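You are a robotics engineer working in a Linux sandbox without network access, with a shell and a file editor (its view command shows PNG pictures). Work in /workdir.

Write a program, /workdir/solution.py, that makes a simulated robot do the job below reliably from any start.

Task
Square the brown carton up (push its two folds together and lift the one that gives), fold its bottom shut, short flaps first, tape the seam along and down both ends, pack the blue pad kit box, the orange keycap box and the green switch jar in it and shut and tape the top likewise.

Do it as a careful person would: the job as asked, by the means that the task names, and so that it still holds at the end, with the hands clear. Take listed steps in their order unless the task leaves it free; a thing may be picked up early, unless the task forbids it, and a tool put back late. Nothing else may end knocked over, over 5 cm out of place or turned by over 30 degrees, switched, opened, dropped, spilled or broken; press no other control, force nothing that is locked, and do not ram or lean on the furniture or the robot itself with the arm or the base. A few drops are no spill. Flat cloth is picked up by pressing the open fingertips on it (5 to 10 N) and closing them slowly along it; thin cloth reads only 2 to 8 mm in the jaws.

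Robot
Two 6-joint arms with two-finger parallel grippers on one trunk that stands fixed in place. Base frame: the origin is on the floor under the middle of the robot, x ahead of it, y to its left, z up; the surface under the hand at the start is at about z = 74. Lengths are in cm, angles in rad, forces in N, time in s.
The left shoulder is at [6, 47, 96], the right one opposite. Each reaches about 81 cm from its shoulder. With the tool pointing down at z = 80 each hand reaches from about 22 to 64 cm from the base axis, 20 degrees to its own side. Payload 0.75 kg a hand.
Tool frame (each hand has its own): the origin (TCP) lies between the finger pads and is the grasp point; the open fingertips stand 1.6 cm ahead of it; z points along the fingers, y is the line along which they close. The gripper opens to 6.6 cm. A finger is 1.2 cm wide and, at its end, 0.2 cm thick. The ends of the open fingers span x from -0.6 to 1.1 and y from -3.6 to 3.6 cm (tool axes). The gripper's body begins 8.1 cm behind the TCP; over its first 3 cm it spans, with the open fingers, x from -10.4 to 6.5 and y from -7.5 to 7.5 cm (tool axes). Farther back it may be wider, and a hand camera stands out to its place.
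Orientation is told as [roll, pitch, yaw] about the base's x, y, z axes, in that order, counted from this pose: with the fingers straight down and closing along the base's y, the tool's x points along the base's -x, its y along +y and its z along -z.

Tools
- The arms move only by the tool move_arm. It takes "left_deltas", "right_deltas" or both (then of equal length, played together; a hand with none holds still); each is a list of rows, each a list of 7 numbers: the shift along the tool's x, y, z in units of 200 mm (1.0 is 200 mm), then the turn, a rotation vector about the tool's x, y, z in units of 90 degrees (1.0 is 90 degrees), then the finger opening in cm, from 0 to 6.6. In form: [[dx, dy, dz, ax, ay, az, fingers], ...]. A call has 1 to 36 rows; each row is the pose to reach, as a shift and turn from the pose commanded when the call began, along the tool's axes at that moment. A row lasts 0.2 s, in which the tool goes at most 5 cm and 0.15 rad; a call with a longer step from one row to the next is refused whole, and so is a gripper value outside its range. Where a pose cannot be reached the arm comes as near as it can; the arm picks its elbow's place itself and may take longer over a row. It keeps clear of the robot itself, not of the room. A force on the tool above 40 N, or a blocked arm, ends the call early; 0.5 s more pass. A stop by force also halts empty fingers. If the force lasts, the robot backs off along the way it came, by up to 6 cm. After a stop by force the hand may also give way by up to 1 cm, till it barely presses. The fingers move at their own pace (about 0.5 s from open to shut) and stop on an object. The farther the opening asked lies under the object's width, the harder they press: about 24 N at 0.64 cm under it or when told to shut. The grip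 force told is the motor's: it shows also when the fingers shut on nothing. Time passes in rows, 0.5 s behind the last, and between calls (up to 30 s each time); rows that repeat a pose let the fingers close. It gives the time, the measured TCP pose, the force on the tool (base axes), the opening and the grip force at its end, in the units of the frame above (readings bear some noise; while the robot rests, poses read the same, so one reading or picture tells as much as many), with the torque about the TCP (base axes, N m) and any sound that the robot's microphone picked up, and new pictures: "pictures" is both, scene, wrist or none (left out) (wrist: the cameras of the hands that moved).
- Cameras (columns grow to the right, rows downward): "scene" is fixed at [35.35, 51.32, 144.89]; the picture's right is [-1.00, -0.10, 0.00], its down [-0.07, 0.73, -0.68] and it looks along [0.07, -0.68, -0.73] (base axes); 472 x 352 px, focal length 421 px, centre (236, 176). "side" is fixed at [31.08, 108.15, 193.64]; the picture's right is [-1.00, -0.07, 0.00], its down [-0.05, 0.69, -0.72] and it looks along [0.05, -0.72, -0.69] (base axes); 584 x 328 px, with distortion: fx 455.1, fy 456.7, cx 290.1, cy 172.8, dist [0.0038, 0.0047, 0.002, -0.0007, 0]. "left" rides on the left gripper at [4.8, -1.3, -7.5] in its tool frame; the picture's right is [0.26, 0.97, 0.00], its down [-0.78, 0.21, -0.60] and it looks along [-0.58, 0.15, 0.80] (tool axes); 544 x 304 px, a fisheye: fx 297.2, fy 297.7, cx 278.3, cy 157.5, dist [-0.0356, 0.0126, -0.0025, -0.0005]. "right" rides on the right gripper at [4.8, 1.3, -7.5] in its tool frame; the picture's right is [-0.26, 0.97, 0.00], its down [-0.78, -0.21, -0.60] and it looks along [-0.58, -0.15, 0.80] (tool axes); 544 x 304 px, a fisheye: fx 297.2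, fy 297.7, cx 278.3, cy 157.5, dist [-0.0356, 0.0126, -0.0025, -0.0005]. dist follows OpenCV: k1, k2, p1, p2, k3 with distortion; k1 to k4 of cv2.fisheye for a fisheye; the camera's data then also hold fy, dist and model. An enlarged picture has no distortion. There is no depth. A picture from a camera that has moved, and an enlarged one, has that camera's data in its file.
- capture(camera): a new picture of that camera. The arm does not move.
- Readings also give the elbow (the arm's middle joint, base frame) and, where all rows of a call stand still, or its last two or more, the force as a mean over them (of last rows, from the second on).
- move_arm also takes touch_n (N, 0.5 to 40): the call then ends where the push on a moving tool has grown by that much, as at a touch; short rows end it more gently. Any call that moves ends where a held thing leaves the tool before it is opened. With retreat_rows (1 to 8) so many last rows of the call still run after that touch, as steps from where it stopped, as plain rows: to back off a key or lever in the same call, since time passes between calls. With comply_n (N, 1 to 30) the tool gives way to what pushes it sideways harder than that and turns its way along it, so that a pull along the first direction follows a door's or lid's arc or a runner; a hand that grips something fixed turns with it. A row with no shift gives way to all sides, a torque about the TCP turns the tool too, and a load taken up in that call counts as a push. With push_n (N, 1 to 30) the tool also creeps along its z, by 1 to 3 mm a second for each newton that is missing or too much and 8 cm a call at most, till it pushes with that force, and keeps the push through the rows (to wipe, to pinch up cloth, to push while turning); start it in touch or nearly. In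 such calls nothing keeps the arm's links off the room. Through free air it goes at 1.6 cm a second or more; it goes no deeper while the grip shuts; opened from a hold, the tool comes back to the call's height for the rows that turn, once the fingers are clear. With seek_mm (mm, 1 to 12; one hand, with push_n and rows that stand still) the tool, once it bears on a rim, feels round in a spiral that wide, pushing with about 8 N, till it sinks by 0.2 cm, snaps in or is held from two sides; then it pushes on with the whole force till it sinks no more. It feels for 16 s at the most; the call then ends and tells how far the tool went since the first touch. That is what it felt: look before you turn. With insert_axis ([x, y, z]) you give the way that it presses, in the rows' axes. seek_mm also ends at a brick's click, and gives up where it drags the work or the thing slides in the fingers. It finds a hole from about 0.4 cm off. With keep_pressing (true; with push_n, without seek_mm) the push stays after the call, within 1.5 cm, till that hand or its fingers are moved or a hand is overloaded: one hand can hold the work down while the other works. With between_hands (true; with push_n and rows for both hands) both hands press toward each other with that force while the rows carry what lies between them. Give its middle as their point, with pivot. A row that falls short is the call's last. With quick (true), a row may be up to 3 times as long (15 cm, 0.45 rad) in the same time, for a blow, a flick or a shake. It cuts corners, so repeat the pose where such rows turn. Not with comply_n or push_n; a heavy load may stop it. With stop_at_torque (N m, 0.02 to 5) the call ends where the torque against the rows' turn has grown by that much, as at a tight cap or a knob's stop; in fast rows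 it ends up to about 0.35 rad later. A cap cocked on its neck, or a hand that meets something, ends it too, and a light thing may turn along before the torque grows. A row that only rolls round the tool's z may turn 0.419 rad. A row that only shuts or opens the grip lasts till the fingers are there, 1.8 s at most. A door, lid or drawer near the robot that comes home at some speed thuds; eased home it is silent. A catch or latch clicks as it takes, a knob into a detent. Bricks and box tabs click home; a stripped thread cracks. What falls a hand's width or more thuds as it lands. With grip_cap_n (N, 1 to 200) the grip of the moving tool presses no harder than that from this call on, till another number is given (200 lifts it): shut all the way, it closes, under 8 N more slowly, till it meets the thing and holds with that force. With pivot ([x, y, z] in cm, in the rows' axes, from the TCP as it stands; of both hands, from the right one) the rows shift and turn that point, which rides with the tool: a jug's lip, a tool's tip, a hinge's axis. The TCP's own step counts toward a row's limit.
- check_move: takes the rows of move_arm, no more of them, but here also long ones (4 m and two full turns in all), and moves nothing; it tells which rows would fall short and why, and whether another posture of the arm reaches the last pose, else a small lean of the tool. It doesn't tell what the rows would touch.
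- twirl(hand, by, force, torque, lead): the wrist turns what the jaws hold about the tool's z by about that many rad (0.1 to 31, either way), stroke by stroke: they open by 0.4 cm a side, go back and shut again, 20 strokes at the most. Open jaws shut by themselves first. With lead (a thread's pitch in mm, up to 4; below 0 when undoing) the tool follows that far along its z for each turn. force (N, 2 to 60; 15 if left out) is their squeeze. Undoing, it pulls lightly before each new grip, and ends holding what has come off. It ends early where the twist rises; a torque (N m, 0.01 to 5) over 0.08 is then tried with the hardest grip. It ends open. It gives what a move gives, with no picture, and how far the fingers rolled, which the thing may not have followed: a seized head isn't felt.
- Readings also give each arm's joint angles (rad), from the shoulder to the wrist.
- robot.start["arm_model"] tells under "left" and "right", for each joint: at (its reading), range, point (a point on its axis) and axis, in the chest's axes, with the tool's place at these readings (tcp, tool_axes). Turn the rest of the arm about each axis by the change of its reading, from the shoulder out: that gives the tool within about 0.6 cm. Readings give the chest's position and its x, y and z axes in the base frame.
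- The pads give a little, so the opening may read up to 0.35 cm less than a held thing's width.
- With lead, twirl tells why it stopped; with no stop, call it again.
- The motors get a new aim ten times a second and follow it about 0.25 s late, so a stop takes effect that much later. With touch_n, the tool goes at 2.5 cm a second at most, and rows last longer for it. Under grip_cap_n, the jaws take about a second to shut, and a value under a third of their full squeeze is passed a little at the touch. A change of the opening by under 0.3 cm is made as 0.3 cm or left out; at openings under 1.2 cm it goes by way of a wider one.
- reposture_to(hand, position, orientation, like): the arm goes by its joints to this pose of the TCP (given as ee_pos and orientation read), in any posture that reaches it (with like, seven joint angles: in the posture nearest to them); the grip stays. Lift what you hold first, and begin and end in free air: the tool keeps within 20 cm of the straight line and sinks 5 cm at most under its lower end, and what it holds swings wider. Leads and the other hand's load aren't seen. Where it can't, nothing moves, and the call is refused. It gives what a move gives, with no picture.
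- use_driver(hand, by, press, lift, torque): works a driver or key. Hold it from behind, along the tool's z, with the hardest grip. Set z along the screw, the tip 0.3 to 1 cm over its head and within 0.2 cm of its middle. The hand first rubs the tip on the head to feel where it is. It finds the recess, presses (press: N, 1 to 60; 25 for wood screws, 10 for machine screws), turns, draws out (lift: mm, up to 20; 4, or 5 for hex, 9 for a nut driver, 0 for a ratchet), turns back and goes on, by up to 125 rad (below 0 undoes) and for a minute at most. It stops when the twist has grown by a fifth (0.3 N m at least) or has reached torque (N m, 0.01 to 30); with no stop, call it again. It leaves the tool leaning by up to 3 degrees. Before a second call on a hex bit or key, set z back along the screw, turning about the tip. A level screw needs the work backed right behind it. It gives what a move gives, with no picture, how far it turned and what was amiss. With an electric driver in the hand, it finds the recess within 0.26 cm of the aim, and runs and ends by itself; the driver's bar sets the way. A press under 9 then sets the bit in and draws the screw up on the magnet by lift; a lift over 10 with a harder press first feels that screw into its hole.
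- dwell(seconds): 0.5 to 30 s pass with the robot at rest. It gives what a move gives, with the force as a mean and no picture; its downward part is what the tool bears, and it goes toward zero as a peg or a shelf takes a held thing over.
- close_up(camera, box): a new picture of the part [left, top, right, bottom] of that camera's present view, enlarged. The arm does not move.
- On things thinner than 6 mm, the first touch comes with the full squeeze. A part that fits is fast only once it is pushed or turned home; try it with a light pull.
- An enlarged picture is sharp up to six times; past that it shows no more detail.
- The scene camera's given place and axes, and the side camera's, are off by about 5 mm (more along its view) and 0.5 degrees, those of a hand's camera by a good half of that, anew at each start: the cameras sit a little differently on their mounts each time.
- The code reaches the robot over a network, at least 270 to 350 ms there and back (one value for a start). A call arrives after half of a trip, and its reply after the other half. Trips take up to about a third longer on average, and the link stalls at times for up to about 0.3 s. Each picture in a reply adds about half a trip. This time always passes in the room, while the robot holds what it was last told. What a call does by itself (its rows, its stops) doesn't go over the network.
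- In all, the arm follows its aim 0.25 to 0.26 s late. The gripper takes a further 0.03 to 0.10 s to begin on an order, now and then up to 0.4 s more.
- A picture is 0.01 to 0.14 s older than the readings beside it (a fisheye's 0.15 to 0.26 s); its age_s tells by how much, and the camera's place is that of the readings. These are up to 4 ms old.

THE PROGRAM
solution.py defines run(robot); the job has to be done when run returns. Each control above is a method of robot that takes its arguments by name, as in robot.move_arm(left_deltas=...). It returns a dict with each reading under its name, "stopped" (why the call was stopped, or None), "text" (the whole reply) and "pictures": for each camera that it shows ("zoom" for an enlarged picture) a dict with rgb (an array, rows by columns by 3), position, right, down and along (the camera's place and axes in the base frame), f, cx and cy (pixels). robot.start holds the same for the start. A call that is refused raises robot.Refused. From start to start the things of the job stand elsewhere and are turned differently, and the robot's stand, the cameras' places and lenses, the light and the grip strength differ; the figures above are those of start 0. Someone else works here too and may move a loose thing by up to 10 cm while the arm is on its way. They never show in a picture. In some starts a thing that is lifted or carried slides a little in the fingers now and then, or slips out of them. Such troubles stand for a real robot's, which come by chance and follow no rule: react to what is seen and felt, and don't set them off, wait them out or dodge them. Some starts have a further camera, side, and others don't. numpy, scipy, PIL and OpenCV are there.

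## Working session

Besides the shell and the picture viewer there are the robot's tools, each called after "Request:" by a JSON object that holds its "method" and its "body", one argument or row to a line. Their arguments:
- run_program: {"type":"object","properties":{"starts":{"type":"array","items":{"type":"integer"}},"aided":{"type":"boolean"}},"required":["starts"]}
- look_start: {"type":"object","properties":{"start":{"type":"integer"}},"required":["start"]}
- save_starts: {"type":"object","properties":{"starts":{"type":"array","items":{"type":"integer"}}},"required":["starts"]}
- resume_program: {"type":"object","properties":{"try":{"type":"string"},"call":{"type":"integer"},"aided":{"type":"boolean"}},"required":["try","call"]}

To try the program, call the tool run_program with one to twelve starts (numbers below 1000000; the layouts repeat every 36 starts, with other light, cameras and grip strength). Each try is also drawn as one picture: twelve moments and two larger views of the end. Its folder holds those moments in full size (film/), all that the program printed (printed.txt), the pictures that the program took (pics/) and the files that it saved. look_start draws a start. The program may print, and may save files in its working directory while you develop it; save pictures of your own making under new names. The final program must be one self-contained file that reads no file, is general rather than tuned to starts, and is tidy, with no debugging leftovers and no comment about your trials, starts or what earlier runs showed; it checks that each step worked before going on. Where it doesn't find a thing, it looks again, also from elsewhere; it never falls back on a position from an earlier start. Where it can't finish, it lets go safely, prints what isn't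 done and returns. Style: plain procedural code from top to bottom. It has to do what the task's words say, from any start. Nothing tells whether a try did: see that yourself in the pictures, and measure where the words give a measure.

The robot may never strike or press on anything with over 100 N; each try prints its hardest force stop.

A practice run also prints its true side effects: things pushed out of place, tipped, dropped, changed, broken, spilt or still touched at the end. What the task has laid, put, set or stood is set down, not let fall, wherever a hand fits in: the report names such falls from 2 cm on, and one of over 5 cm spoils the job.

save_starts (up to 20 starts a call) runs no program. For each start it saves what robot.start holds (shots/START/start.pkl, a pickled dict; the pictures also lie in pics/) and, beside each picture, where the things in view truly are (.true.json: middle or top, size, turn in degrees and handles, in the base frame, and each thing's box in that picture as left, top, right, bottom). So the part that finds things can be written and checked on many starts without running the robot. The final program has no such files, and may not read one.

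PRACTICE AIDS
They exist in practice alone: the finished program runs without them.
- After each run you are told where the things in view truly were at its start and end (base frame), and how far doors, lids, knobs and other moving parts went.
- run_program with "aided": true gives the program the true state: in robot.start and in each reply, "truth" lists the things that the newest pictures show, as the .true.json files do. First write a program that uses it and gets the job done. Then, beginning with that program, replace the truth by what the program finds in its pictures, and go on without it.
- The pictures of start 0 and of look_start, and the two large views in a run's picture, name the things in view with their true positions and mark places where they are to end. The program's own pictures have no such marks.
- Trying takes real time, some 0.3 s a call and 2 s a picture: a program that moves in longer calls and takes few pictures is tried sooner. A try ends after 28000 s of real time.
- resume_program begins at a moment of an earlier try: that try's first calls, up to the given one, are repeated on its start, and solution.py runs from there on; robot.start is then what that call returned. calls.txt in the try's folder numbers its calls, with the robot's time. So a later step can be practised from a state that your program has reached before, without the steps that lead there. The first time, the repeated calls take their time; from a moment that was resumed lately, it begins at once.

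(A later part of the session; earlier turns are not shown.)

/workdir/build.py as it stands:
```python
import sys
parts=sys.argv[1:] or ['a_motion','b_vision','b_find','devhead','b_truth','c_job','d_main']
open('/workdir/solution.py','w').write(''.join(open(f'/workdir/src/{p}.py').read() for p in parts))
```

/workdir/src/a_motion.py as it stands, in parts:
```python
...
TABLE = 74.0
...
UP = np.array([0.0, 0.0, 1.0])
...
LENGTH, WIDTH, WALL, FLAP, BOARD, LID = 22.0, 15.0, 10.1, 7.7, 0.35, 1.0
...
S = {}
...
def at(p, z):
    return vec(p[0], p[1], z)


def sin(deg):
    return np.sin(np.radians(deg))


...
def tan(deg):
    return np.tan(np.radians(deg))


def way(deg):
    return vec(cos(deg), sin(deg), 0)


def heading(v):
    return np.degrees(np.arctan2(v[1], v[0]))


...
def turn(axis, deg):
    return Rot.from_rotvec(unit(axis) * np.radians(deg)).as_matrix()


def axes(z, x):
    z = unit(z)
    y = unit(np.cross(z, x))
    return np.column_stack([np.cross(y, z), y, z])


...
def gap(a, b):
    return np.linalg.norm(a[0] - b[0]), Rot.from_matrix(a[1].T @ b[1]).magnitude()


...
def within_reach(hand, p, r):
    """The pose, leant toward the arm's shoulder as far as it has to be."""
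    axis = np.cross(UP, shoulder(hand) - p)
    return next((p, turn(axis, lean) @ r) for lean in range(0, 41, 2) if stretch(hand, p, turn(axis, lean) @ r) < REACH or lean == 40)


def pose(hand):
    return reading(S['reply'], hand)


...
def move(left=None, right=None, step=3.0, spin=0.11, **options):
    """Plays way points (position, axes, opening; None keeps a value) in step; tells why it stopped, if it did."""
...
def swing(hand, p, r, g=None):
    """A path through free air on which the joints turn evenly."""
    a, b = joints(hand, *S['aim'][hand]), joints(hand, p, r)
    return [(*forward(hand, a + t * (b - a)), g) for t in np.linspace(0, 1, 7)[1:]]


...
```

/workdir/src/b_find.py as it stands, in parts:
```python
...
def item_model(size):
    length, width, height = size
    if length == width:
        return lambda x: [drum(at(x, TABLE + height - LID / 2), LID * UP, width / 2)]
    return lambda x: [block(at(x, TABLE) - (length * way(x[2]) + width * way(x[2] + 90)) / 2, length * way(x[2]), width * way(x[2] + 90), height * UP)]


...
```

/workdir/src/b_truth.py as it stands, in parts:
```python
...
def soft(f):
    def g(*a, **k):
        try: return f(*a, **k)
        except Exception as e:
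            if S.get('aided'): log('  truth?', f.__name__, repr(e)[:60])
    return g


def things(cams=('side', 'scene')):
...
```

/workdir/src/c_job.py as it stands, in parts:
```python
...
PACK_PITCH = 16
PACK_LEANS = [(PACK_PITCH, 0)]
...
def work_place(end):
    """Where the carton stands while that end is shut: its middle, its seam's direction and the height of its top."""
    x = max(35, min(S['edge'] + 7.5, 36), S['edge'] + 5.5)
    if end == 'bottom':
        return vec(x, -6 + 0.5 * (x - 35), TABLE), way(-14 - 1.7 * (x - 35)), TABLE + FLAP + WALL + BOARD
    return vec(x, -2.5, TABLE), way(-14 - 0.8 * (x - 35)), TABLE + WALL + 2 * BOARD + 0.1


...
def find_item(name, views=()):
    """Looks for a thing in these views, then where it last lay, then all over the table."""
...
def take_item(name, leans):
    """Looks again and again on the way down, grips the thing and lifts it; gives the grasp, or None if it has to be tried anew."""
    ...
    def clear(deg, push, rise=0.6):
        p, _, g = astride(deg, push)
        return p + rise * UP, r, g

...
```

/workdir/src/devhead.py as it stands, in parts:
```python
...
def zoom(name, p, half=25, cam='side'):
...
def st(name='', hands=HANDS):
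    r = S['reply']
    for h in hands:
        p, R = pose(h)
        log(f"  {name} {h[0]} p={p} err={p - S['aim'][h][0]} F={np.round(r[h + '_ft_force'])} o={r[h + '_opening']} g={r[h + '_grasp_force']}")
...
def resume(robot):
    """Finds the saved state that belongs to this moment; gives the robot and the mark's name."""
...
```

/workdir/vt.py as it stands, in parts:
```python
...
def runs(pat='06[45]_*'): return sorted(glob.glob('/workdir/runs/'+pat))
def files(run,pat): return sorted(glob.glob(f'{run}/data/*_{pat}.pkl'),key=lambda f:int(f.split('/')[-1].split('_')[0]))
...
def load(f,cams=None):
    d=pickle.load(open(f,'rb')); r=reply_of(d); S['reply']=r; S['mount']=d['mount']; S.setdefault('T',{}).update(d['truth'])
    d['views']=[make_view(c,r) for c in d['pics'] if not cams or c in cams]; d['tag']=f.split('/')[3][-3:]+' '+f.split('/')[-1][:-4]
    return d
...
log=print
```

View /workdir/runs/112_start256/film.png

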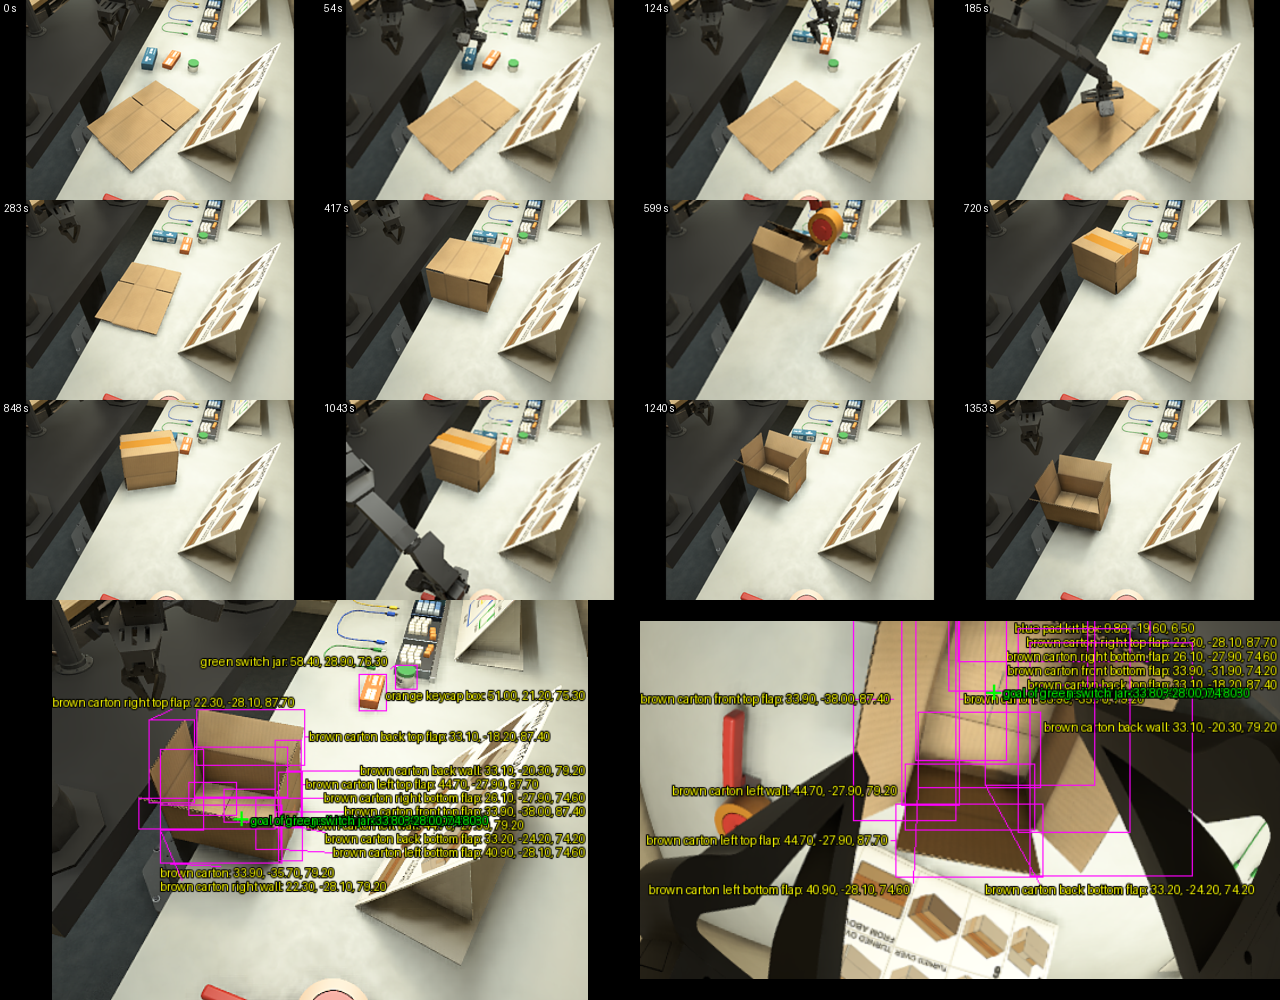

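```bash
cd /workdir && cat src/t_x.py; sed -n 60,161p src/b_truth.py; cat src/devhead.py; sed -n 612,650p runs/112_start258/calls.txt | tr '\n' ';'
```

```text
def run(robot):
    robot.start['pictures'] = {c: robot.capture(camera=c)['pictures'][c] for c in ('left', 'right', 'side')}
    rb = robot
    poses = {h: reading(robot.start, h) for h in HANDS}
    rb.move_arm(**{h + '_deltas': [[*(r.T @ (np.array([-SIDE[h] * 1.0, -SIDE[h] * 3.6, 0]) + k * UP) / 20), 0, 0, 0, 6.6] for k in (0, 0, 0, 0, 3, 6, 9, 12)] for h, (p, r) in poses.items()})
    robot.start.update(rb.dwell(seconds=1))
    robot.start['pictures'] = {c: robot.capture(camera=c)['pictures'][c] for c in ('left', 'right', 'side')}
    start(robot)
    S['edge'] = EDGES[int(os.getcwd().split('start')[-1]) % 36]
    try:
        c, f, flaps, _ = find_standing(*work_place('top'), UPRIGHT)
        DEV['flaps'] = 1
        spread_longs(c, f, work_place('top')[2])
    except Exception as trouble:
        import traceback; log('FAILED', trouble if isinstance(trouble, Failed) else traceback.format_exc()[-900:])
        s += f" | {h[0]} {T[k]['now'] if k else 999:.0f} tip r={np.hypot(x, z):.1f} a={np.degrees(np.arctan2(x, z)):.0f} s={q @ np.cross(UP, inward):.1f} e=({e @ inward:.1f},{e @ np.cross(UP, inward):.1f},{e[2]:.1f}) o={opening(h):.1f}"
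    log(s)


def note(name, pic=None, half=22):
    T = things(); s = f"{name}: t={S['reply']['clock']:.0f} "
    try:
        c, u, n, w = box_truth(T); s += f"c={c} az={heading(u):.0f} w={w} "
    except Exception: c = vec(36, -5, 85)
    for k, t in sorted(T.items()):
        if 'now' in t and ('flap' in k and abs(t['now']) > 2 or 'left wall' in k):
            x = k.split()[2:]; s += f"{x[0][:2]}{x[1][0].upper()}={t['now']:.0f} "
    if T: log(s)
    if pic: zoom(name, c + 3 * UP if pic is True else pic, half, 'side')


def look(*cams):
    import sys
    R = [S['robot'].capture(camera=cam) for cam in cams]; pics = {cam: r['pictures'][cam] for cam, r in zip(cams, R)}
    n = int(os.getcwd().split('start')[-1])
    for cam in cams if 244 <= n <= 248 else ():
        if cam in (HANDS if n > 246 else HANDS[n % 2:][:1]):
            if cam not in DEV.setdefault('gain', {}):
                v = make_view(cam, S['reply'] | {'pictures': pics}); S['white'].pop(cam)
                DEV['gain'][cam] = 220 / np.median(v['rgb'][(v['brown'] > .9) & (v['light'] > -.45)][:, 1]); log('gain', cam, DEV['gain'][cam])
            pics[cam] = dict(pics[cam], rgb=np.clip(pics[cam]['rgb'] * DEV['gain'][cam], 0, 254).astype(np.uint8))
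    T = DEV['T'] = {t['name']: t for r in R for t in r.get('truth') or []} | things()
    fr = sys._getframe(1); name = fr.f_code.co_name
    if name == 'look_at': name = fr.f_back.f_code.co_name
    os.makedirs('data', exist_ok=True); DEV['d'] = DEV.get('d', 0) + 1
    pickle.dump(dict(name=name, pics=pics, truth=T, pose={h: pose(h) for h in HANDS}, aim=dict(S['aim']), gun=S.get('gun'), edge=S.get('edge'), call=S['robot'].n,
                     opening={h: opening(h) for h in HANDS}, mount=S['mount'], S={k: S.get(k) for k in ('white', 'error', 'doubt', 'items', 'home', 'flaps')},
                     args={k: v for k, v in (fr.f_back if name.startswith('find_') and fr.f_code.co_name == 'look_at' else fr).f_locals.items() if isinstance(v, (np.ndarray, float, int, str, tuple)) and np.size(k) and len(repr(v)) < 600}),
                open(f"data/{DEV['d']:02d}_{name}.pkl", 'wb'))
    return [make_view(name, S['reply'] | {'pictures': pics}) for name in cams]


@soft
def told_tube(x, share):
    log(f"  #{DEV['d']} tube {x} share {share:.2f}")
    T = DEV['T']; c, u, n, w = box_truth(T); th = shear(T)
    log('       err', x - np.r_[(c - 7.5 * cos(th) * u)[:2], heading(u), th], 'w', w)


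@soft
def told_standing(x, share):
    log(f"  #{DEV['d']} standing {x[:8]} share {share:.2f}")
    T = DEV['T']; c, u, n, w = box_truth(T); S['T'].update(T); f = way(x[2] + wrap(heading(u) - x[2], 180))
    log('       err', x[:8] - np.r_[c[:2], heading(f), shear(T) if w[2] > 0 else 180 - shear(T), flap_truth(T, f)], 'w', w)


@soft
def told_item(name, seen):
    t = DEV['T'].get(name)
    log(f"  #{DEV['d']} {name[:5]}", seen and (seen[0][:2], round(heading(seen[1])), seen[2][1]), *(['err', (seen[0] - t['centre'])[:2], round(wrap(heading(seen[1]) - t['yaw'], 180)) * (name[0] != 'g')] if t and seen else [t and t['centre']]))


@soft
def told_gun(seen):
    t = (things(('right', 'side')) or DEV['T']).get('red tape gun')
    log(f"  #{DEV['d']} gun", seen and (seen[0][:2], round(heading(seen[1])), seen[2]), *(['err', (seen[0] - t['centre'])[:2], round(wrap(heading(seen[1]) - t['yaw'])), 'tilt', t['tilt']] if t and seen else [t and t['centre']]))


@soft
def told_packed(c, f):
    l = np.cross(UP, f)
    log('   left', [k[:4] for k in S['items']], {k[:4]: (np.array([f, l, UP]) @ (vec(*t['centre']) - c), round(wrap(t['yaw'] - heading(l), 180))) for k, t in DEV['T'].items() if k in ITEMS})


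def gun_truth(top):
    T = things(); g = T['red tape gun']; c, u, n, w = box_truth(T); f = way(-14 + wrap(heading(u) + 14, 180)); l = np.cross(UP, f)
    F = np.column_stack([f, l, UP]); gc = F.T @ (vec(*g['centre']) - at(c, top)); d = F.T @ (vec(*g['handles'][0]) - vec(*g['centre']))
    le = np.degrees(np.arctan2(-d[0], d[2])) - 10.6; side = np.degrees(np.arcsin(d[1] / 9.35))
    R = turn((1, 0, 0), -side) @ turn((0, 1, 0), -le) @ np.array([[0, 1, 0], [0, 0, -1], [-1, 0, 0.]])
    return np.r_[gc + R @ GUN_ROLLER, side, le]


@soft
def told_held(name, q, m, share, c, f, top):
    F = np.array([f, np.cross(UP, f), UP]); est = np.r_[F @ (q - at(c, top)), np.degrees(np.arcsin(m[2, 2])), np.degrees(np.arcsin(m[:, 0] @ f))]
    log(f"  #{DEV['d']} {name} {est} share {share:.2f}", *(['err', est - gun_truth(top)] if S.get('aided') else []))


@soft
def gun_note(name, c, f, top):
    e = np.array([f, np.cross(UP, f), UP]) @ (pose('right')[0] - S['aim']['right'][0])
    log(f"  {name} e={e} F={np.round(S['reply']['right_ft_force'])}", *(['roller', gun_truth(top), 'box', box_off(c, f)] if S.get('aided') else []))


def box_off(c, f):
    p, u, n, w = box_truth(S['T']); return np.r_[(p - c) @ f, (p - c) @ np.cross(UP, f), wrap(heading(u) - heading(f), 180)]


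@soft
def told_in(c, f):
    DEV['T'] = things(('left', 'side', 'scene')); note('  now'); told_packed(c, f)


@soft
def gun_state(name):
    g = things(('right', 'side', 'scene')).get('red tape gun'); p, r = pose('right')
    if g: log(name, 'o', opening('right'), 'g', S['reply']['right_grasp_force'], 'p', p, 'centre', vec(*g['centre']), 'in tool', r.T @ (vec(*g['centre']) - p), 'z', g['foot_top_z'], g.get('tilt'), g['yaw'])
import os, glob, pickle
from PIL import Image
np.set_printoptions(precision=1, suppress=True, linewidth=200)
DEV = {'n': 0, 'log': None, 'cam': {}, 'warn': set()}
def log(*a):
    if DEV['log'] is None: DEV['log'] = open('log.txt', 'w')
    print(*a, file=DEV['log'], flush=True)
def save(pic, name):
    DEV['n'] += 1
    Image.fromarray(pic['rgb']).save(f"s{DEV['n']:02d}_{str(name).replace(' ','_')}.png")
def zoom(name, p, half=25, cam='side'):
    rb = S['robot']
    if not S.get('side', 1): cam = 'scene'
    if cam not in DEV['cam']: DEV['cam'][cam] = rb.capture(camera=cam)['pictures'][cam]
    c = DEV['cam'][cam]; d = np.asarray(p, float) - c['position']; z = d @ c['along']
    u = np.array([c['cx'] + c['f'] * (d @ c['right']) / z, c['cy'] + c['f'] * (d @ c['down']) / z]); H, W = c['rgb'].shape[:2]
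    h = min(half * c['f'] / z, H / 2); w = h * W / H
    u[0] = np.clip(u[0], w, W - w); u[1] = np.clip(u[1], h, H - h)
    save(rb.close_up(camera=cam, box=[int(u[0] - w), int(u[1] - h), int(u[0] + w), int(u[1] + h)])['pictures']['zoom'], name)
def shot(name, cam):
    r = S['robot'].capture(camera=cam); save(r['pictures'][cam], name); return r
def st(name='', hands=HANDS):
    r = S['reply']
    for h in hands:
        p, R = pose(h)
        log(f"  {name} {h[0]} p={p} err={p - S['aim'][h][0]} F={np.round(r[h + '_ft_force'])} o={r[h + '_opening']} g={r[h + '_grasp_force']}")
class Spy:
    def __init__(s, rb): s.rb = rb; s.start = rb.start; s.Refused = rb.Refused; s.n = 0
    def __getattr__(s, name):
        f = getattr(s.rb, name)
        def g(**k):
            s.n += 1
            r = f(**k)
            for l in (r.get('text') or '').split('\n'):
                if 'out of reach' in l or 'heard' in l or 'left the' in l: log('  TEXT', s.n, l[:160])
            if r.get('stopped'): log('  STOPPED', s.n, r['stopped'][:110])
            return r
        return g
def mark(name):
    os.makedirs('state', exist_ok=True)
    pickle.dump({k: v for k, v in S.items() if k != 'robot'} | {'reply': {a: b for a, b in S['reply'].items() if a != 'pictures'}}, open(f"state/{S['robot'].n}.pkl", 'wb'))
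    log(f"== {name} call {S['robot'].n} t={S['reply']['clock']:.0f}")
def start(robot, run=None, call=0):
    rb = Spy(robot)
    if run is None: begin(rb); S['side'] = 'side' in rb.start['pictures']; S['T'] = {}
    else:
        S.update(pickle.load(open(glob.glob(f'/workdir/runs/{run}*/state/{call}.pkl')[0], 'rb'))); S['robot'] = rb; rb.n = call
    S.setdefault('rips', 0)
    S['aided'] = 'truth' in rb.start
    return rb
HULL = np.array([(x, y, z) for x in (-6, -11.3) for y in (-2.2, 2.2) for z in (-9.5, -13.8)] + [(x, y, z) for x in (-2, 2) for y in (-7.5, 7.5) for z in (-8.1, -11.3)]
    + [(6.3, y, z) for y in (-2, 2) for z in (-7.3, -9.4)] + [(0, 0, 1.6)] + [(x, y, z) for x in (-2.3, 2.3) for y in (-2.3, 2.3) for z in (-15, -22)])
def platform(h, p, r):
    P = p + HULL @ r.T
    return np.maximum(P[:, 0] - 19.9, P[:, 2] - 84).min()
_lead = lead
def lead(h, p, r):
    q, d = joints(h, p, r), stretch(h, p, r)
    bad = [i for i in range(6) if q[i] < LOW[i] + .05 or q[i] > HIGH[i] - .05] + (['far'] if d > 59.3 else [])
    bad += ['body'] if platform(h, p, r) < -1.5 else []
    key = (h, tuple(bad), S['robot'].n)
    if bad and key not in DEV['warn']: DEV['warn'].add(key); log('  LIMIT', S['robot'].n, h, bad, p, np.round(q, 2).tolist(), round(d, 1))
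    return _lead(h, p, r)

def resume(robot):
    """Finds the saved state that belongs to this moment; gives the robot and the mark's name."""
    n = os.getcwd().split('start')[-1]
    for d in sorted(glob.glob(f'/workdir/runs/*_start{n}'), reverse=True):
        if d == os.getcwd() or not os.path.exists(d + '/log.txt'): continue
        for l in open(d + '/log.txt'):
            if l.startswith('== ') and abs(float(l.split('t=')[1]) - robot.start['clock']) < 7:
                w = l.split(); rb = start(robot, d.split('/')[-1], int(w[3])); log('resumed', d[-12:], l.strip()); return rb, w[1]
612 1086.2 s reposture_to;613 1086.5 s capture;614 1087.0 s capture;615 1087.4 s capture;616 1092.2 s move_arm;617 1093.2 s reposture_to;618 1093.5 s capture;619 1095.0 s move_arm;620 1097.0 s move_arm;621 1098.0 s reposture_to;622 1099.9 s move_arm;623 1100.9 s move_arm;624 1101.2 s capture;625 1102.7 s move_arm;626 1103.0 s capture;627 1105.4 s move_arm;628 1107.5 s move_arm;629 1109.3 s move_arm;630 1111.8 s move_arm;631 1115.2 s move_arm;632 1116.8 s move_arm;633 1117.8 s move_arm;634 1118.9 s move_arm;635 1119.9 s move_arm;636 1121.5 s move_arm;637 1123.4 s move_arm;638 1125.0 s move_arm;639 1126.3 s move_arm;640 1127.7 s move_arm;641 1129.2 s move_arm;642 1130.4 s move_arm;643 1133.5 s move_arm;644 1134.8 s move_arm;645 1136.2 s move_arm;646 1139.5 s move_arm;647 1140.5 s reposture_to;648 1141.5 s reposture_to;649 1141.9 s capture;650 1142.3 s capture;
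```

View /workdir/runs/112_start258/film.png

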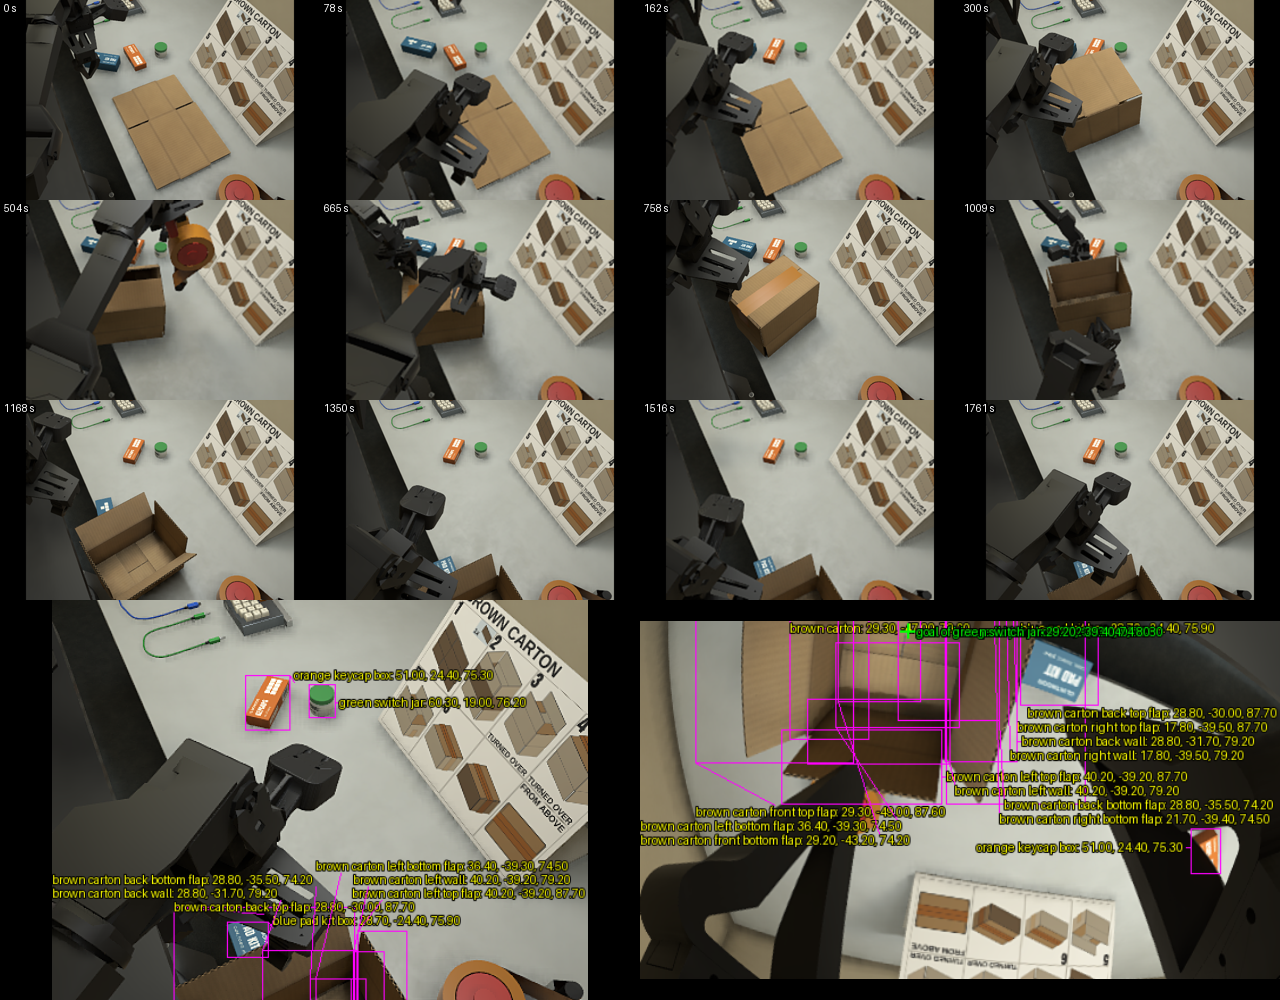

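```bash
cd /workdir && export OMP_NUM_THREADS=1 OPENBLAS_NUM_THREADS=1 && sed -n 1,40p src/a_motion.py && cat > t87.py <<'EOF'
from vt import *
for run in runs('11[12]_*')+runs('106_*'):
    L=open(run+'/log.txt').read()
    if '== spread call' not in L: continue
    call=int(L.split('== spread call ')[1].split()[0]); st=pickle.load(open(f'{run}/state/{call}.pkl','rb')); S.clear(); S.update(st)
    fs=[f for f in files(run,'take_item') if pickle.load(open(f,'rb'))['call']>call]
    d=pickle.load(open(fs[1],'rb')); a=d['args']; x=st['carton']; c,f=at(x,TABLE),way(x[2]); l=np.cross(UP,f)
    tcp,r,p,al,size=a['tcp'],a['r'],a['p'],a['along'],a['size']; end=-1; width=size[1]
    inside=r.T@(p-tcp); m=turn(l,-17*end)@axes(-UP-tan(PACK_PITCH)*l,l); foot=at(c,TABLE+2*BOARD)+end*(4+width/2)*f+width/2*sin(17)*UP
    A=within_reach('left',at(tcp,98),r); B=within_reach('left',foot+20*UP-end*3*f-m@inside,m); S['aim']['left']=A
    box=(item_model(size)(np.r_[p[:2],heading(al)])[0]-tcp)@r
    z=[(q+box@R.T)[:,2].min() for q,R,_ in [(*A,0)]+swing('left',*B)]
    print(run[-12:],a['name'][:4],size,np.round(z,1),'lean',round(np.degrees(gap((B[0],m),B)[1])),'cam err',np.round(st['error']['left'][:3],1),'bias',np.round(st['bias']['left'][1:3]*1000))
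EOF
python3 t87.py
```

```text
"""Squares a flat carton up, shuts and tapes its bottom, packs three things in it, and shuts and tapes its top.

Lengths are in cm and angles in degrees, but for joint angles. A pose is a position and a matrix of tool axes; a way point adds the fingers' opening.
Of the lying carton, c is the middle of the wall that it lies on and u that wall's direction, from the left fold to the right one.
Of the standing carton, c is the middle of its foot, f the direction of its seam, away from the robot, and l the direction to the left.
"""
import cv2
import numpy as np
from scipy.optimize import least_squares
from scipy.spatial import ConvexHull
from scipy.spatial.transform import Rotation as Rot

TABLE = 74.0
OPEN = 6.6
HANDS = ('left', 'right')
SIDE = {'left': 1, 'right': -1}
UP = np.array([0.0, 0.0, 1.0])
DOWN_AXES = np.diag([-1.0, 1.0, -1.0])
LAG = np.array([0.0045, 0.007, 0.008, 0.003, 0.002, 0.002])
LOW = np.array([-3.05, -1.815, 0.035, -3.05, 0.0, -3.05])
HIGH = np.array([3.05, 1.22, 3.1, 3.05, 2.2, 3.05])
REACH = 58.5
HAND_HULL = np.array([(x, y, z) for x in (-6, -11.3) for y in (-2.2, 2.2) for z in (-9.5, -13.8)]
                     + [(x, y, z) for x in (-2, 2) for y in (-7.5, 7.5) for z in (-8.1, -11.3)]
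                     + [(6.3, y, z) for y in (-2, 2) for z in (-7.3, -9.4)] + [(0, 0, 1.6)])
LENGTH, WIDTH, WALL, FLAP, BOARD, LID = 22.0, 15.0, 10.1, 7.7, 0.35, 1.0
ITEMS = {'blue pad kit box': (13.0, 5.4, 3.8), 'orange keycap box': (12.0, 4.8, 2.6), 'green switch jar': (5.0, 5.0, 4.5)}
GUN_GRIP, GUN_ROLL, GUN_ROLLER = np.array([(-5.3, -1.75, 0), (3.55, 0.9, 0), (14.1, -5.0, 0)])
S = {}


class Failed(Exception):
    """A step that could not be done."""


def need(ok, what):
    if not ok:
        raise Failed(what)


111_start232 blue (13.0, 5.4, 3.8) [94.9 94.6 94.5 94.2 94.2 94.5 94.2] lean 6 cam err [1.5 1.2 1.9] bias [-16. -13.]
111_start238 blue (13.0, 5.4, 3.8) [94.9 95.1 95.2 95.4 95.1 94.1 93. ] lean 0 cam err [-3.2  2.6 -2.8] bias [-16.  -7.]
111_start240 blue (13.0, 5.4, 3.8) [94.9 96.2 96.9 97.1 96.9 95.8 94. ] lean 10 cam err [ 0.3 -1.2  1. ] bias [-13. -10.]
111_start241 blue (13.0, 5.4, 3.8) [94.9 95.  94.9 94.9 95.  94.9 93.9] lean 10 cam err [ 2.9 -0.9 -3.3] bias [-11. -16.]
111_start242 blue (13.0, 5.4, 3.8) [94.9 96.1 96.8 97.  96.9 95.5 93.7] lean 12 cam err [-0.   1.7 -0.9] bias [-23.  -6.]
111_start243 blue (13.0, 5.4, 3.8) [94.9 95.  95.  94.8 94.7 94.7 94.5] lean 2 cam err [ 0.3  2.7 -0.6] bias [-15.  -1.]
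111_start244 blue (13.0, 5.4, 3.8) [94.9 95.3 95.4 95.3 95.2 95.2 94.2] lean 6 cam err [ 1.9  2.4 -2.8] bias [-14. -10.]
111_start245 blue (13.0, 5.4, 3.8) [94.9 96.9 98.  98.2 97.5 96.1 94. ] lean 8 cam err [ 1.   2.6 -3.3] bias [-15. -14.]
111_start246 blue (13.0, 5.4, 3.8) [94.9 94.9 94.9 94.8 94.9 95.  94. ] lean 10 cam err [ 2.9 -1.9  1.1] bias [-13. -11.]
111_start247 blue (13.0, 5.4, 3.8) [94.9 95.2 95.3 95.2 95.1 95.2 94.1] lean 8 cam err [ 0.5 -0.8  0.1] bias [-11. -11.]
111_start248 blue (13.0, 5.4, 3.8) [94.9 96.5 97.5 97.7 97.2 96.1 94.4] lean 4 cam err [1.1 2.2 2.4] bias [-19. -10.]
112_start235 blue (13.0, 5.4, 3.8) [94.9 94.7 94.7 94.7 94.7 94.2 93.7] lean 16 cam err [ 3.7 -0.2 -3.1] bias [-13. -16.]
112_start249 blue (13.0, 5.4, 3.8) [94.9 95.2 95.2 95.1 94.9 94.9 94.4] lean 4 cam err [-1.7 -0.6  1.5] bias [-15.  -8.]
112_start250 blue (13.0, 5.4, 3.8) [94.9 95.2 95.2 95.1 95.  94.9 94.4] lean 4 cam err [-0.4  1.2 -0.2] bias [-17.  -0.]
112_start251 blue (13.0, 5.4, 3.8) [94.9 95.1 95.1 95.  95.  95.1 94.1] lean 8 cam err [ 1.8 -0.6 -2.1] bias [-12. -12.]
112_start252 blue (13.0, 5.4, 3.8) [94.9 95.2 95.2 95.  94.8 94.7 94.7] lean 0 cam err [-2.7  1.7 -3.4] bias [-14. -10.]
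112_start253 blue (13.0, 5.4, 3.8) [94.9 94.3 94.  93.7 93.8 94.5 93.9] lean 10 cam err [-0.5  1.5 -1.5] bias [-24. -11.]
112_start254 blue (13.0, 5.4, 3.8) [94.9 95.2 95.3 95.3 95.2 95.3 94.1] lean 8 cam err [ 1.3  1.5 -1.2] bias [-16. -16.]
112_start255 blue (13.0, 5.4, 3.8) [94.9 95.2 95.3 95.1 95.  95.1 94.2] lean 6 cam err [-0.7  2.2 -2.6] bias [-12. -13.]
112_start256 blue (13.0, 5.4, 3.8) [94.9 95.1 95.3 95.3 94.5 93.7 92.9] lean 26 cam err [2.5 1.9 5.5] bias [-21.  -4.]
112_start257 blue (13.0, 5.4, 3.8) [94.9 95.2 95.2 95.2 95.1 95.1 94.2] lean 6 cam err [-0.9 -0.3  3.3] bias [-14. -10.]
112_start258 blue (13.0, 5.4, 3.8) [94.9 95.8 96.3 96.4 96.  95.1 94. ] lean 10 cam err [-1.8 -1.4 -2.2] bias [-16. -10.]
112_start259 blue (13.0, 5.4, 3.8) [94.9 94.2 93.7 93.6 93.8 94.3 94. ] lean 8 cam err [-3.2 -2.9 -2.9] bias [-18. -12.]
106_start220 blue (13.0, 5.4, 3.8) [94.9 95.  95.  94.9 95.  95.  93.9] lean 10 cam err [2.2 1.8 5.3] bias [-20.  -7.]
106_start221 blue (13.0, 5.4, 3.8) [94.9 95.2 95.3 95.2 95.1 95.  94.4] lean 4 cam err [-0.7  0.1  3. ] bias [-14. -13.]
106_start222 blue (13.0, 5.4, 3.8) [94.9 95.3 95.6 95.6 95.6 95.1 93.9] lean 10 cam err [-1.4 -1.5 -2.8] bias [-14. -13.]
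106_start223 blue (13.0, 5.4, 3.8) [94.9 95.1 95.1 95.  95.  95.  94.2] lean 6 cam err [-3.7 -2.5 -3.9] bias [-20.  -3.]
106_start224 blue (13.0, 5.4, 3.8) [94.9 95.2 95.3 95.2 95.1 95.1 94.2] lean 6 cam err [ 2.4  3.5 -1. ] bias [-14.  -6.]
106_start225 blue (13.0, 5.4, 3.8) [94.9 96.  96.7 96.8 96.3 95.5 94.2] lean 6 cam err [ 2.9  1.3 -0.8] bias [-15. -11.]
106_start226 blue (13.0, 5.4, 3.8) [94.9 96.2 96.9 97.1 96.7 95.7 94.4] lean 4 cam err [-0.9  0.9 -0.7] bias [-16. -15.]
106_start227 blue (13.0, 5.4, 3.8) [94.9 95.9 96.3 96.4 96.2 95.8 94.2] lean 6 cam err [ 2.8  2.8 -2. ] bias [-13. -15.]
106_start228 blue (13.0, 5.4, 3.8) [94.9 94.7 94.6 94.4 94.3 94.5 94.4] lean 4 cam err [-2.6 -0.8 -2. ] bias [-17. -15.]
106_start229 blue (13.0, 5.4, 3.8) [94.9 95.1 95.  94.9 94.9 95.  94.2] lean 6 cam err [ 2.   1.  -0.8] bias [-16.  -9.]
106_start230 blue (13.0, 5.4, 3.8) [94.9 95.2 95.3 95.3 95.3 95.2 94. ] lean 10 cam err [-0.6  1.2  1.1] bias [-11. -18.]
106_start231 blue (13.0, 5.4, 3.8) [94.9 94.8 94.8 94.6 94.4 94.6 94.3] lean 6 cam err [-1.2  0.8  0.3] bias [-18.  -9.]
```

```bash
cd /workdir && cat > src/t_x.py <<'EOF'


def run(robot):
    robot, name = resume(robot)
    x = S['carton']; c, f, top = at(x, TABLE), way(x[2]), work_place('top')[2]
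    n = 'blue pad kit box'
    def tell(tag):
        T = things(('left', 'side', 'scene')); t = T.get(n); p, r = pose('left')
        log(tag, 'tcp', p, 'err', p - S['aim']['left'][0], 'box', t and {k: t[k] for k in t if k in ('centre', 'yaw', 'tilt', 'foot_top_z')}, 'carton', soft(box_truth)(T)[0])
    try:
        find_item(n)
        tcp, r = take_item(n, PACK_LEANS)
        tell('took')
        l = np.cross(UP, f); end, width = -1, 5.4
        inside = r.T @ (S['items'][n][0] - tcp); m = turn(l, -17 * end) @ axes(-UP - tan(PACK_PITCH) * l, l)
        foot = at(c, TABLE + 2 * BOARD) + end * (4 + width / 2) * f + width / 2 * sin(17) * UP
        move(left=[(tcp + 8 * UP, r), within_reach('left', at(tcp, 98), r)]); tell('up'); zoom('up', pose('left')[0], 25)
        for k, p in enumerate(swing('left', *within_reach('left', foot + 20 * UP + 3 * f - m @ inside, m))):
            move(left=p, step=3.8); tell(k)
            if k in (2, 5): zoom(k, pose('left')[0] - 8 * UP, 22)
    except Exception as trouble:
        import traceback; log('FAILED', trouble if isinstance(trouble, Failed) else traceback.format_exc()[-900:])
EOF
python3 build.py a_motion b_vision b_find devhead b_truth c_job t_x
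```

```text
(no output)
```

Request:
{"method": "resume_program", "body": {
  "try": "112_start258",
  "call": 615,
  "aided": true
}}

```text
start 258: the program ran to its end; ended at 1134 s after 55 calls; force stops 0; side effects: kit box is still touched; picture: runs/113_start258/film.png
truly, at the start (base frame, cm): brown carton middle [47.3, -4.0, 74.2], turned -90.0 degrees; blue pad kit box middle [37.4, 24.0, 75.9], turned 142.0 degrees; brown carton inside top [42.8, -4.0, 81.8], turned -90.0 degrees; orange keycap box middle [49.8, 21.0, 75.3], turned -90.0 degrees; green switch jar middle [60.3, 19.0, 76.2], turned -90.0 degrees; brown carton left bottom flap middle [38.8, -0.5, 74.8], turned to 0.0 degrees (shut 90.0, open 0.0); brown carton front bottom flap middle [38.4, -4.0, 74.2], turned to 0.0 degrees (shut 90.0, open 0.0); brown carton back bottom flap middle [38.4, -19.0, 75.1], turned to 0.0 degrees (shut 90.0, open 0.0); brown carton left wall middle [47.3, -0.5, 74.8], turned to 2.0 degrees (shut 90.0, open 0.0); brown carton back wall middle [47.3, -19.0, 75.1], turned to 178.0 degrees (shut 90.0, open 0.0); green plug middle [48.4, 48.5, 74.5], turned -90.0 degrees; brown carton right wall middle [47.3, -22.5, 74.4], turned to 2.0 degrees (shut 90.0, open 0.0); green cable middle [38.8, 53.5, 74.3]; brown carton left top flap middle [55.8, -0.5, 74.8], turned to 0.0 degrees (shut 90.0, open 0.0); brown carton front top flap middle [56.2, -4.0, 74.2], turned to 0.0 degrees (shut 90.0, open 0.0); brown carton back top flap middle [56.2, -19.0, 75.1], turned to 0.0 degrees (shut 90.0, open 0.0)
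truly, at the end (base frame, cm): brown carton middle [33.7, -19.0, 79.2], turned 178.0 degrees; blue pad kit box middle [32.7, -2.2, 95.0], turned 81.0 degrees; brown carton inside top [34.0, -11.4, 74.8], turned 178.0 degrees; orange keycap box middle [51.0, 24.4, 75.3], turned 46.0 degrees; green switch jar middle [60.3, 19.0, 76.2], turned -90.0 degrees; brown carton back top flap middle [34.1, -1.5, 87.5], turned to -34.1 degrees (shut 90.0, open 0.0); brown carton right top flap middle [22.7, -10.9, 87.7], turned to -0.0 degrees (shut 90.0, open 0.0); brown carton left top flap middle [45.0, -11.8, 87.7], turned to 0.0 degrees (shut 90.0, open 0.0); brown carton back wall middle [34.0, -3.7, 79.2], turned to 91.2 degrees (shut 90.0, open 0.0); brown carton front top flap middle [33.6, -21.0, 87.5], turned to -32.0 degrees (shut 90.0, open 0.0); brown carton right wall middle [22.7, -10.9, 79.2], turned to 88.8 degrees (shut 90.0, open 0.0); brown carton left wall middle [45.0, -11.8, 79.2], turned to 88.8 degrees (shut 90.0, open 0.0); brown carton back bottom flap middle [33.8, -7.5, 74.2], turned to 90.1 degrees (shut 90.0, open 0.0); brown carton right bottom flap middle [26.5, -11.0, 74.6], turned to 89.9 degrees (shut 90.0, open 0.0); brown carton left bottom flap middle [41.2, -11.7, 74.6], turned to 89.9 degrees (shut 90.0, open 0.0); brown carton front bottom flap middle [33.8, -15.2, 74.2], turned to 90.2 degrees (shut 90.0, open 0.0)
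truly, parts that move: brown carton left bottom flap turns from 90 (shut) to 0 (open) degrees: 0 at the start, 0 to 149.5 on the way, 89.9 at the end; brown carton front bottom flap turns from 90 (shut) to 0 (open) degrees: 0 at the start, -6.1 to 90.3 on the way, 90.2 at the end; brown carton back bottom flap turns from 90 (shut) to 0 (open) degrees: 0 at the start, -4.8 to 90.3 on the way, 90.1 at the end; brown carton left wall turns from 90 (shut) to 0 (open) degrees: 2 at the start, 2 to 135 on the way, 88.8 at the end; brown carton back wall turns from 90 (shut) to 0 (open) degrees: 178 at the start, 45 to 178 on the way, 91.2 at the end; brown carton right wall turns from 90 (shut) to 0 (open) degrees: 2 at the start, 2 to 135 on the way, 88.8 at the end; brown carton left top flap turns from 90 (shut) to 0 (open) degrees: 0 at the start, 0 to 0 on the way, 0 at the end; brown carton front top flap turns from 90 (shut) to 0 (open) degrees: 0 at the start, -66.7 to 3.5 on the way, -32 at the end
```

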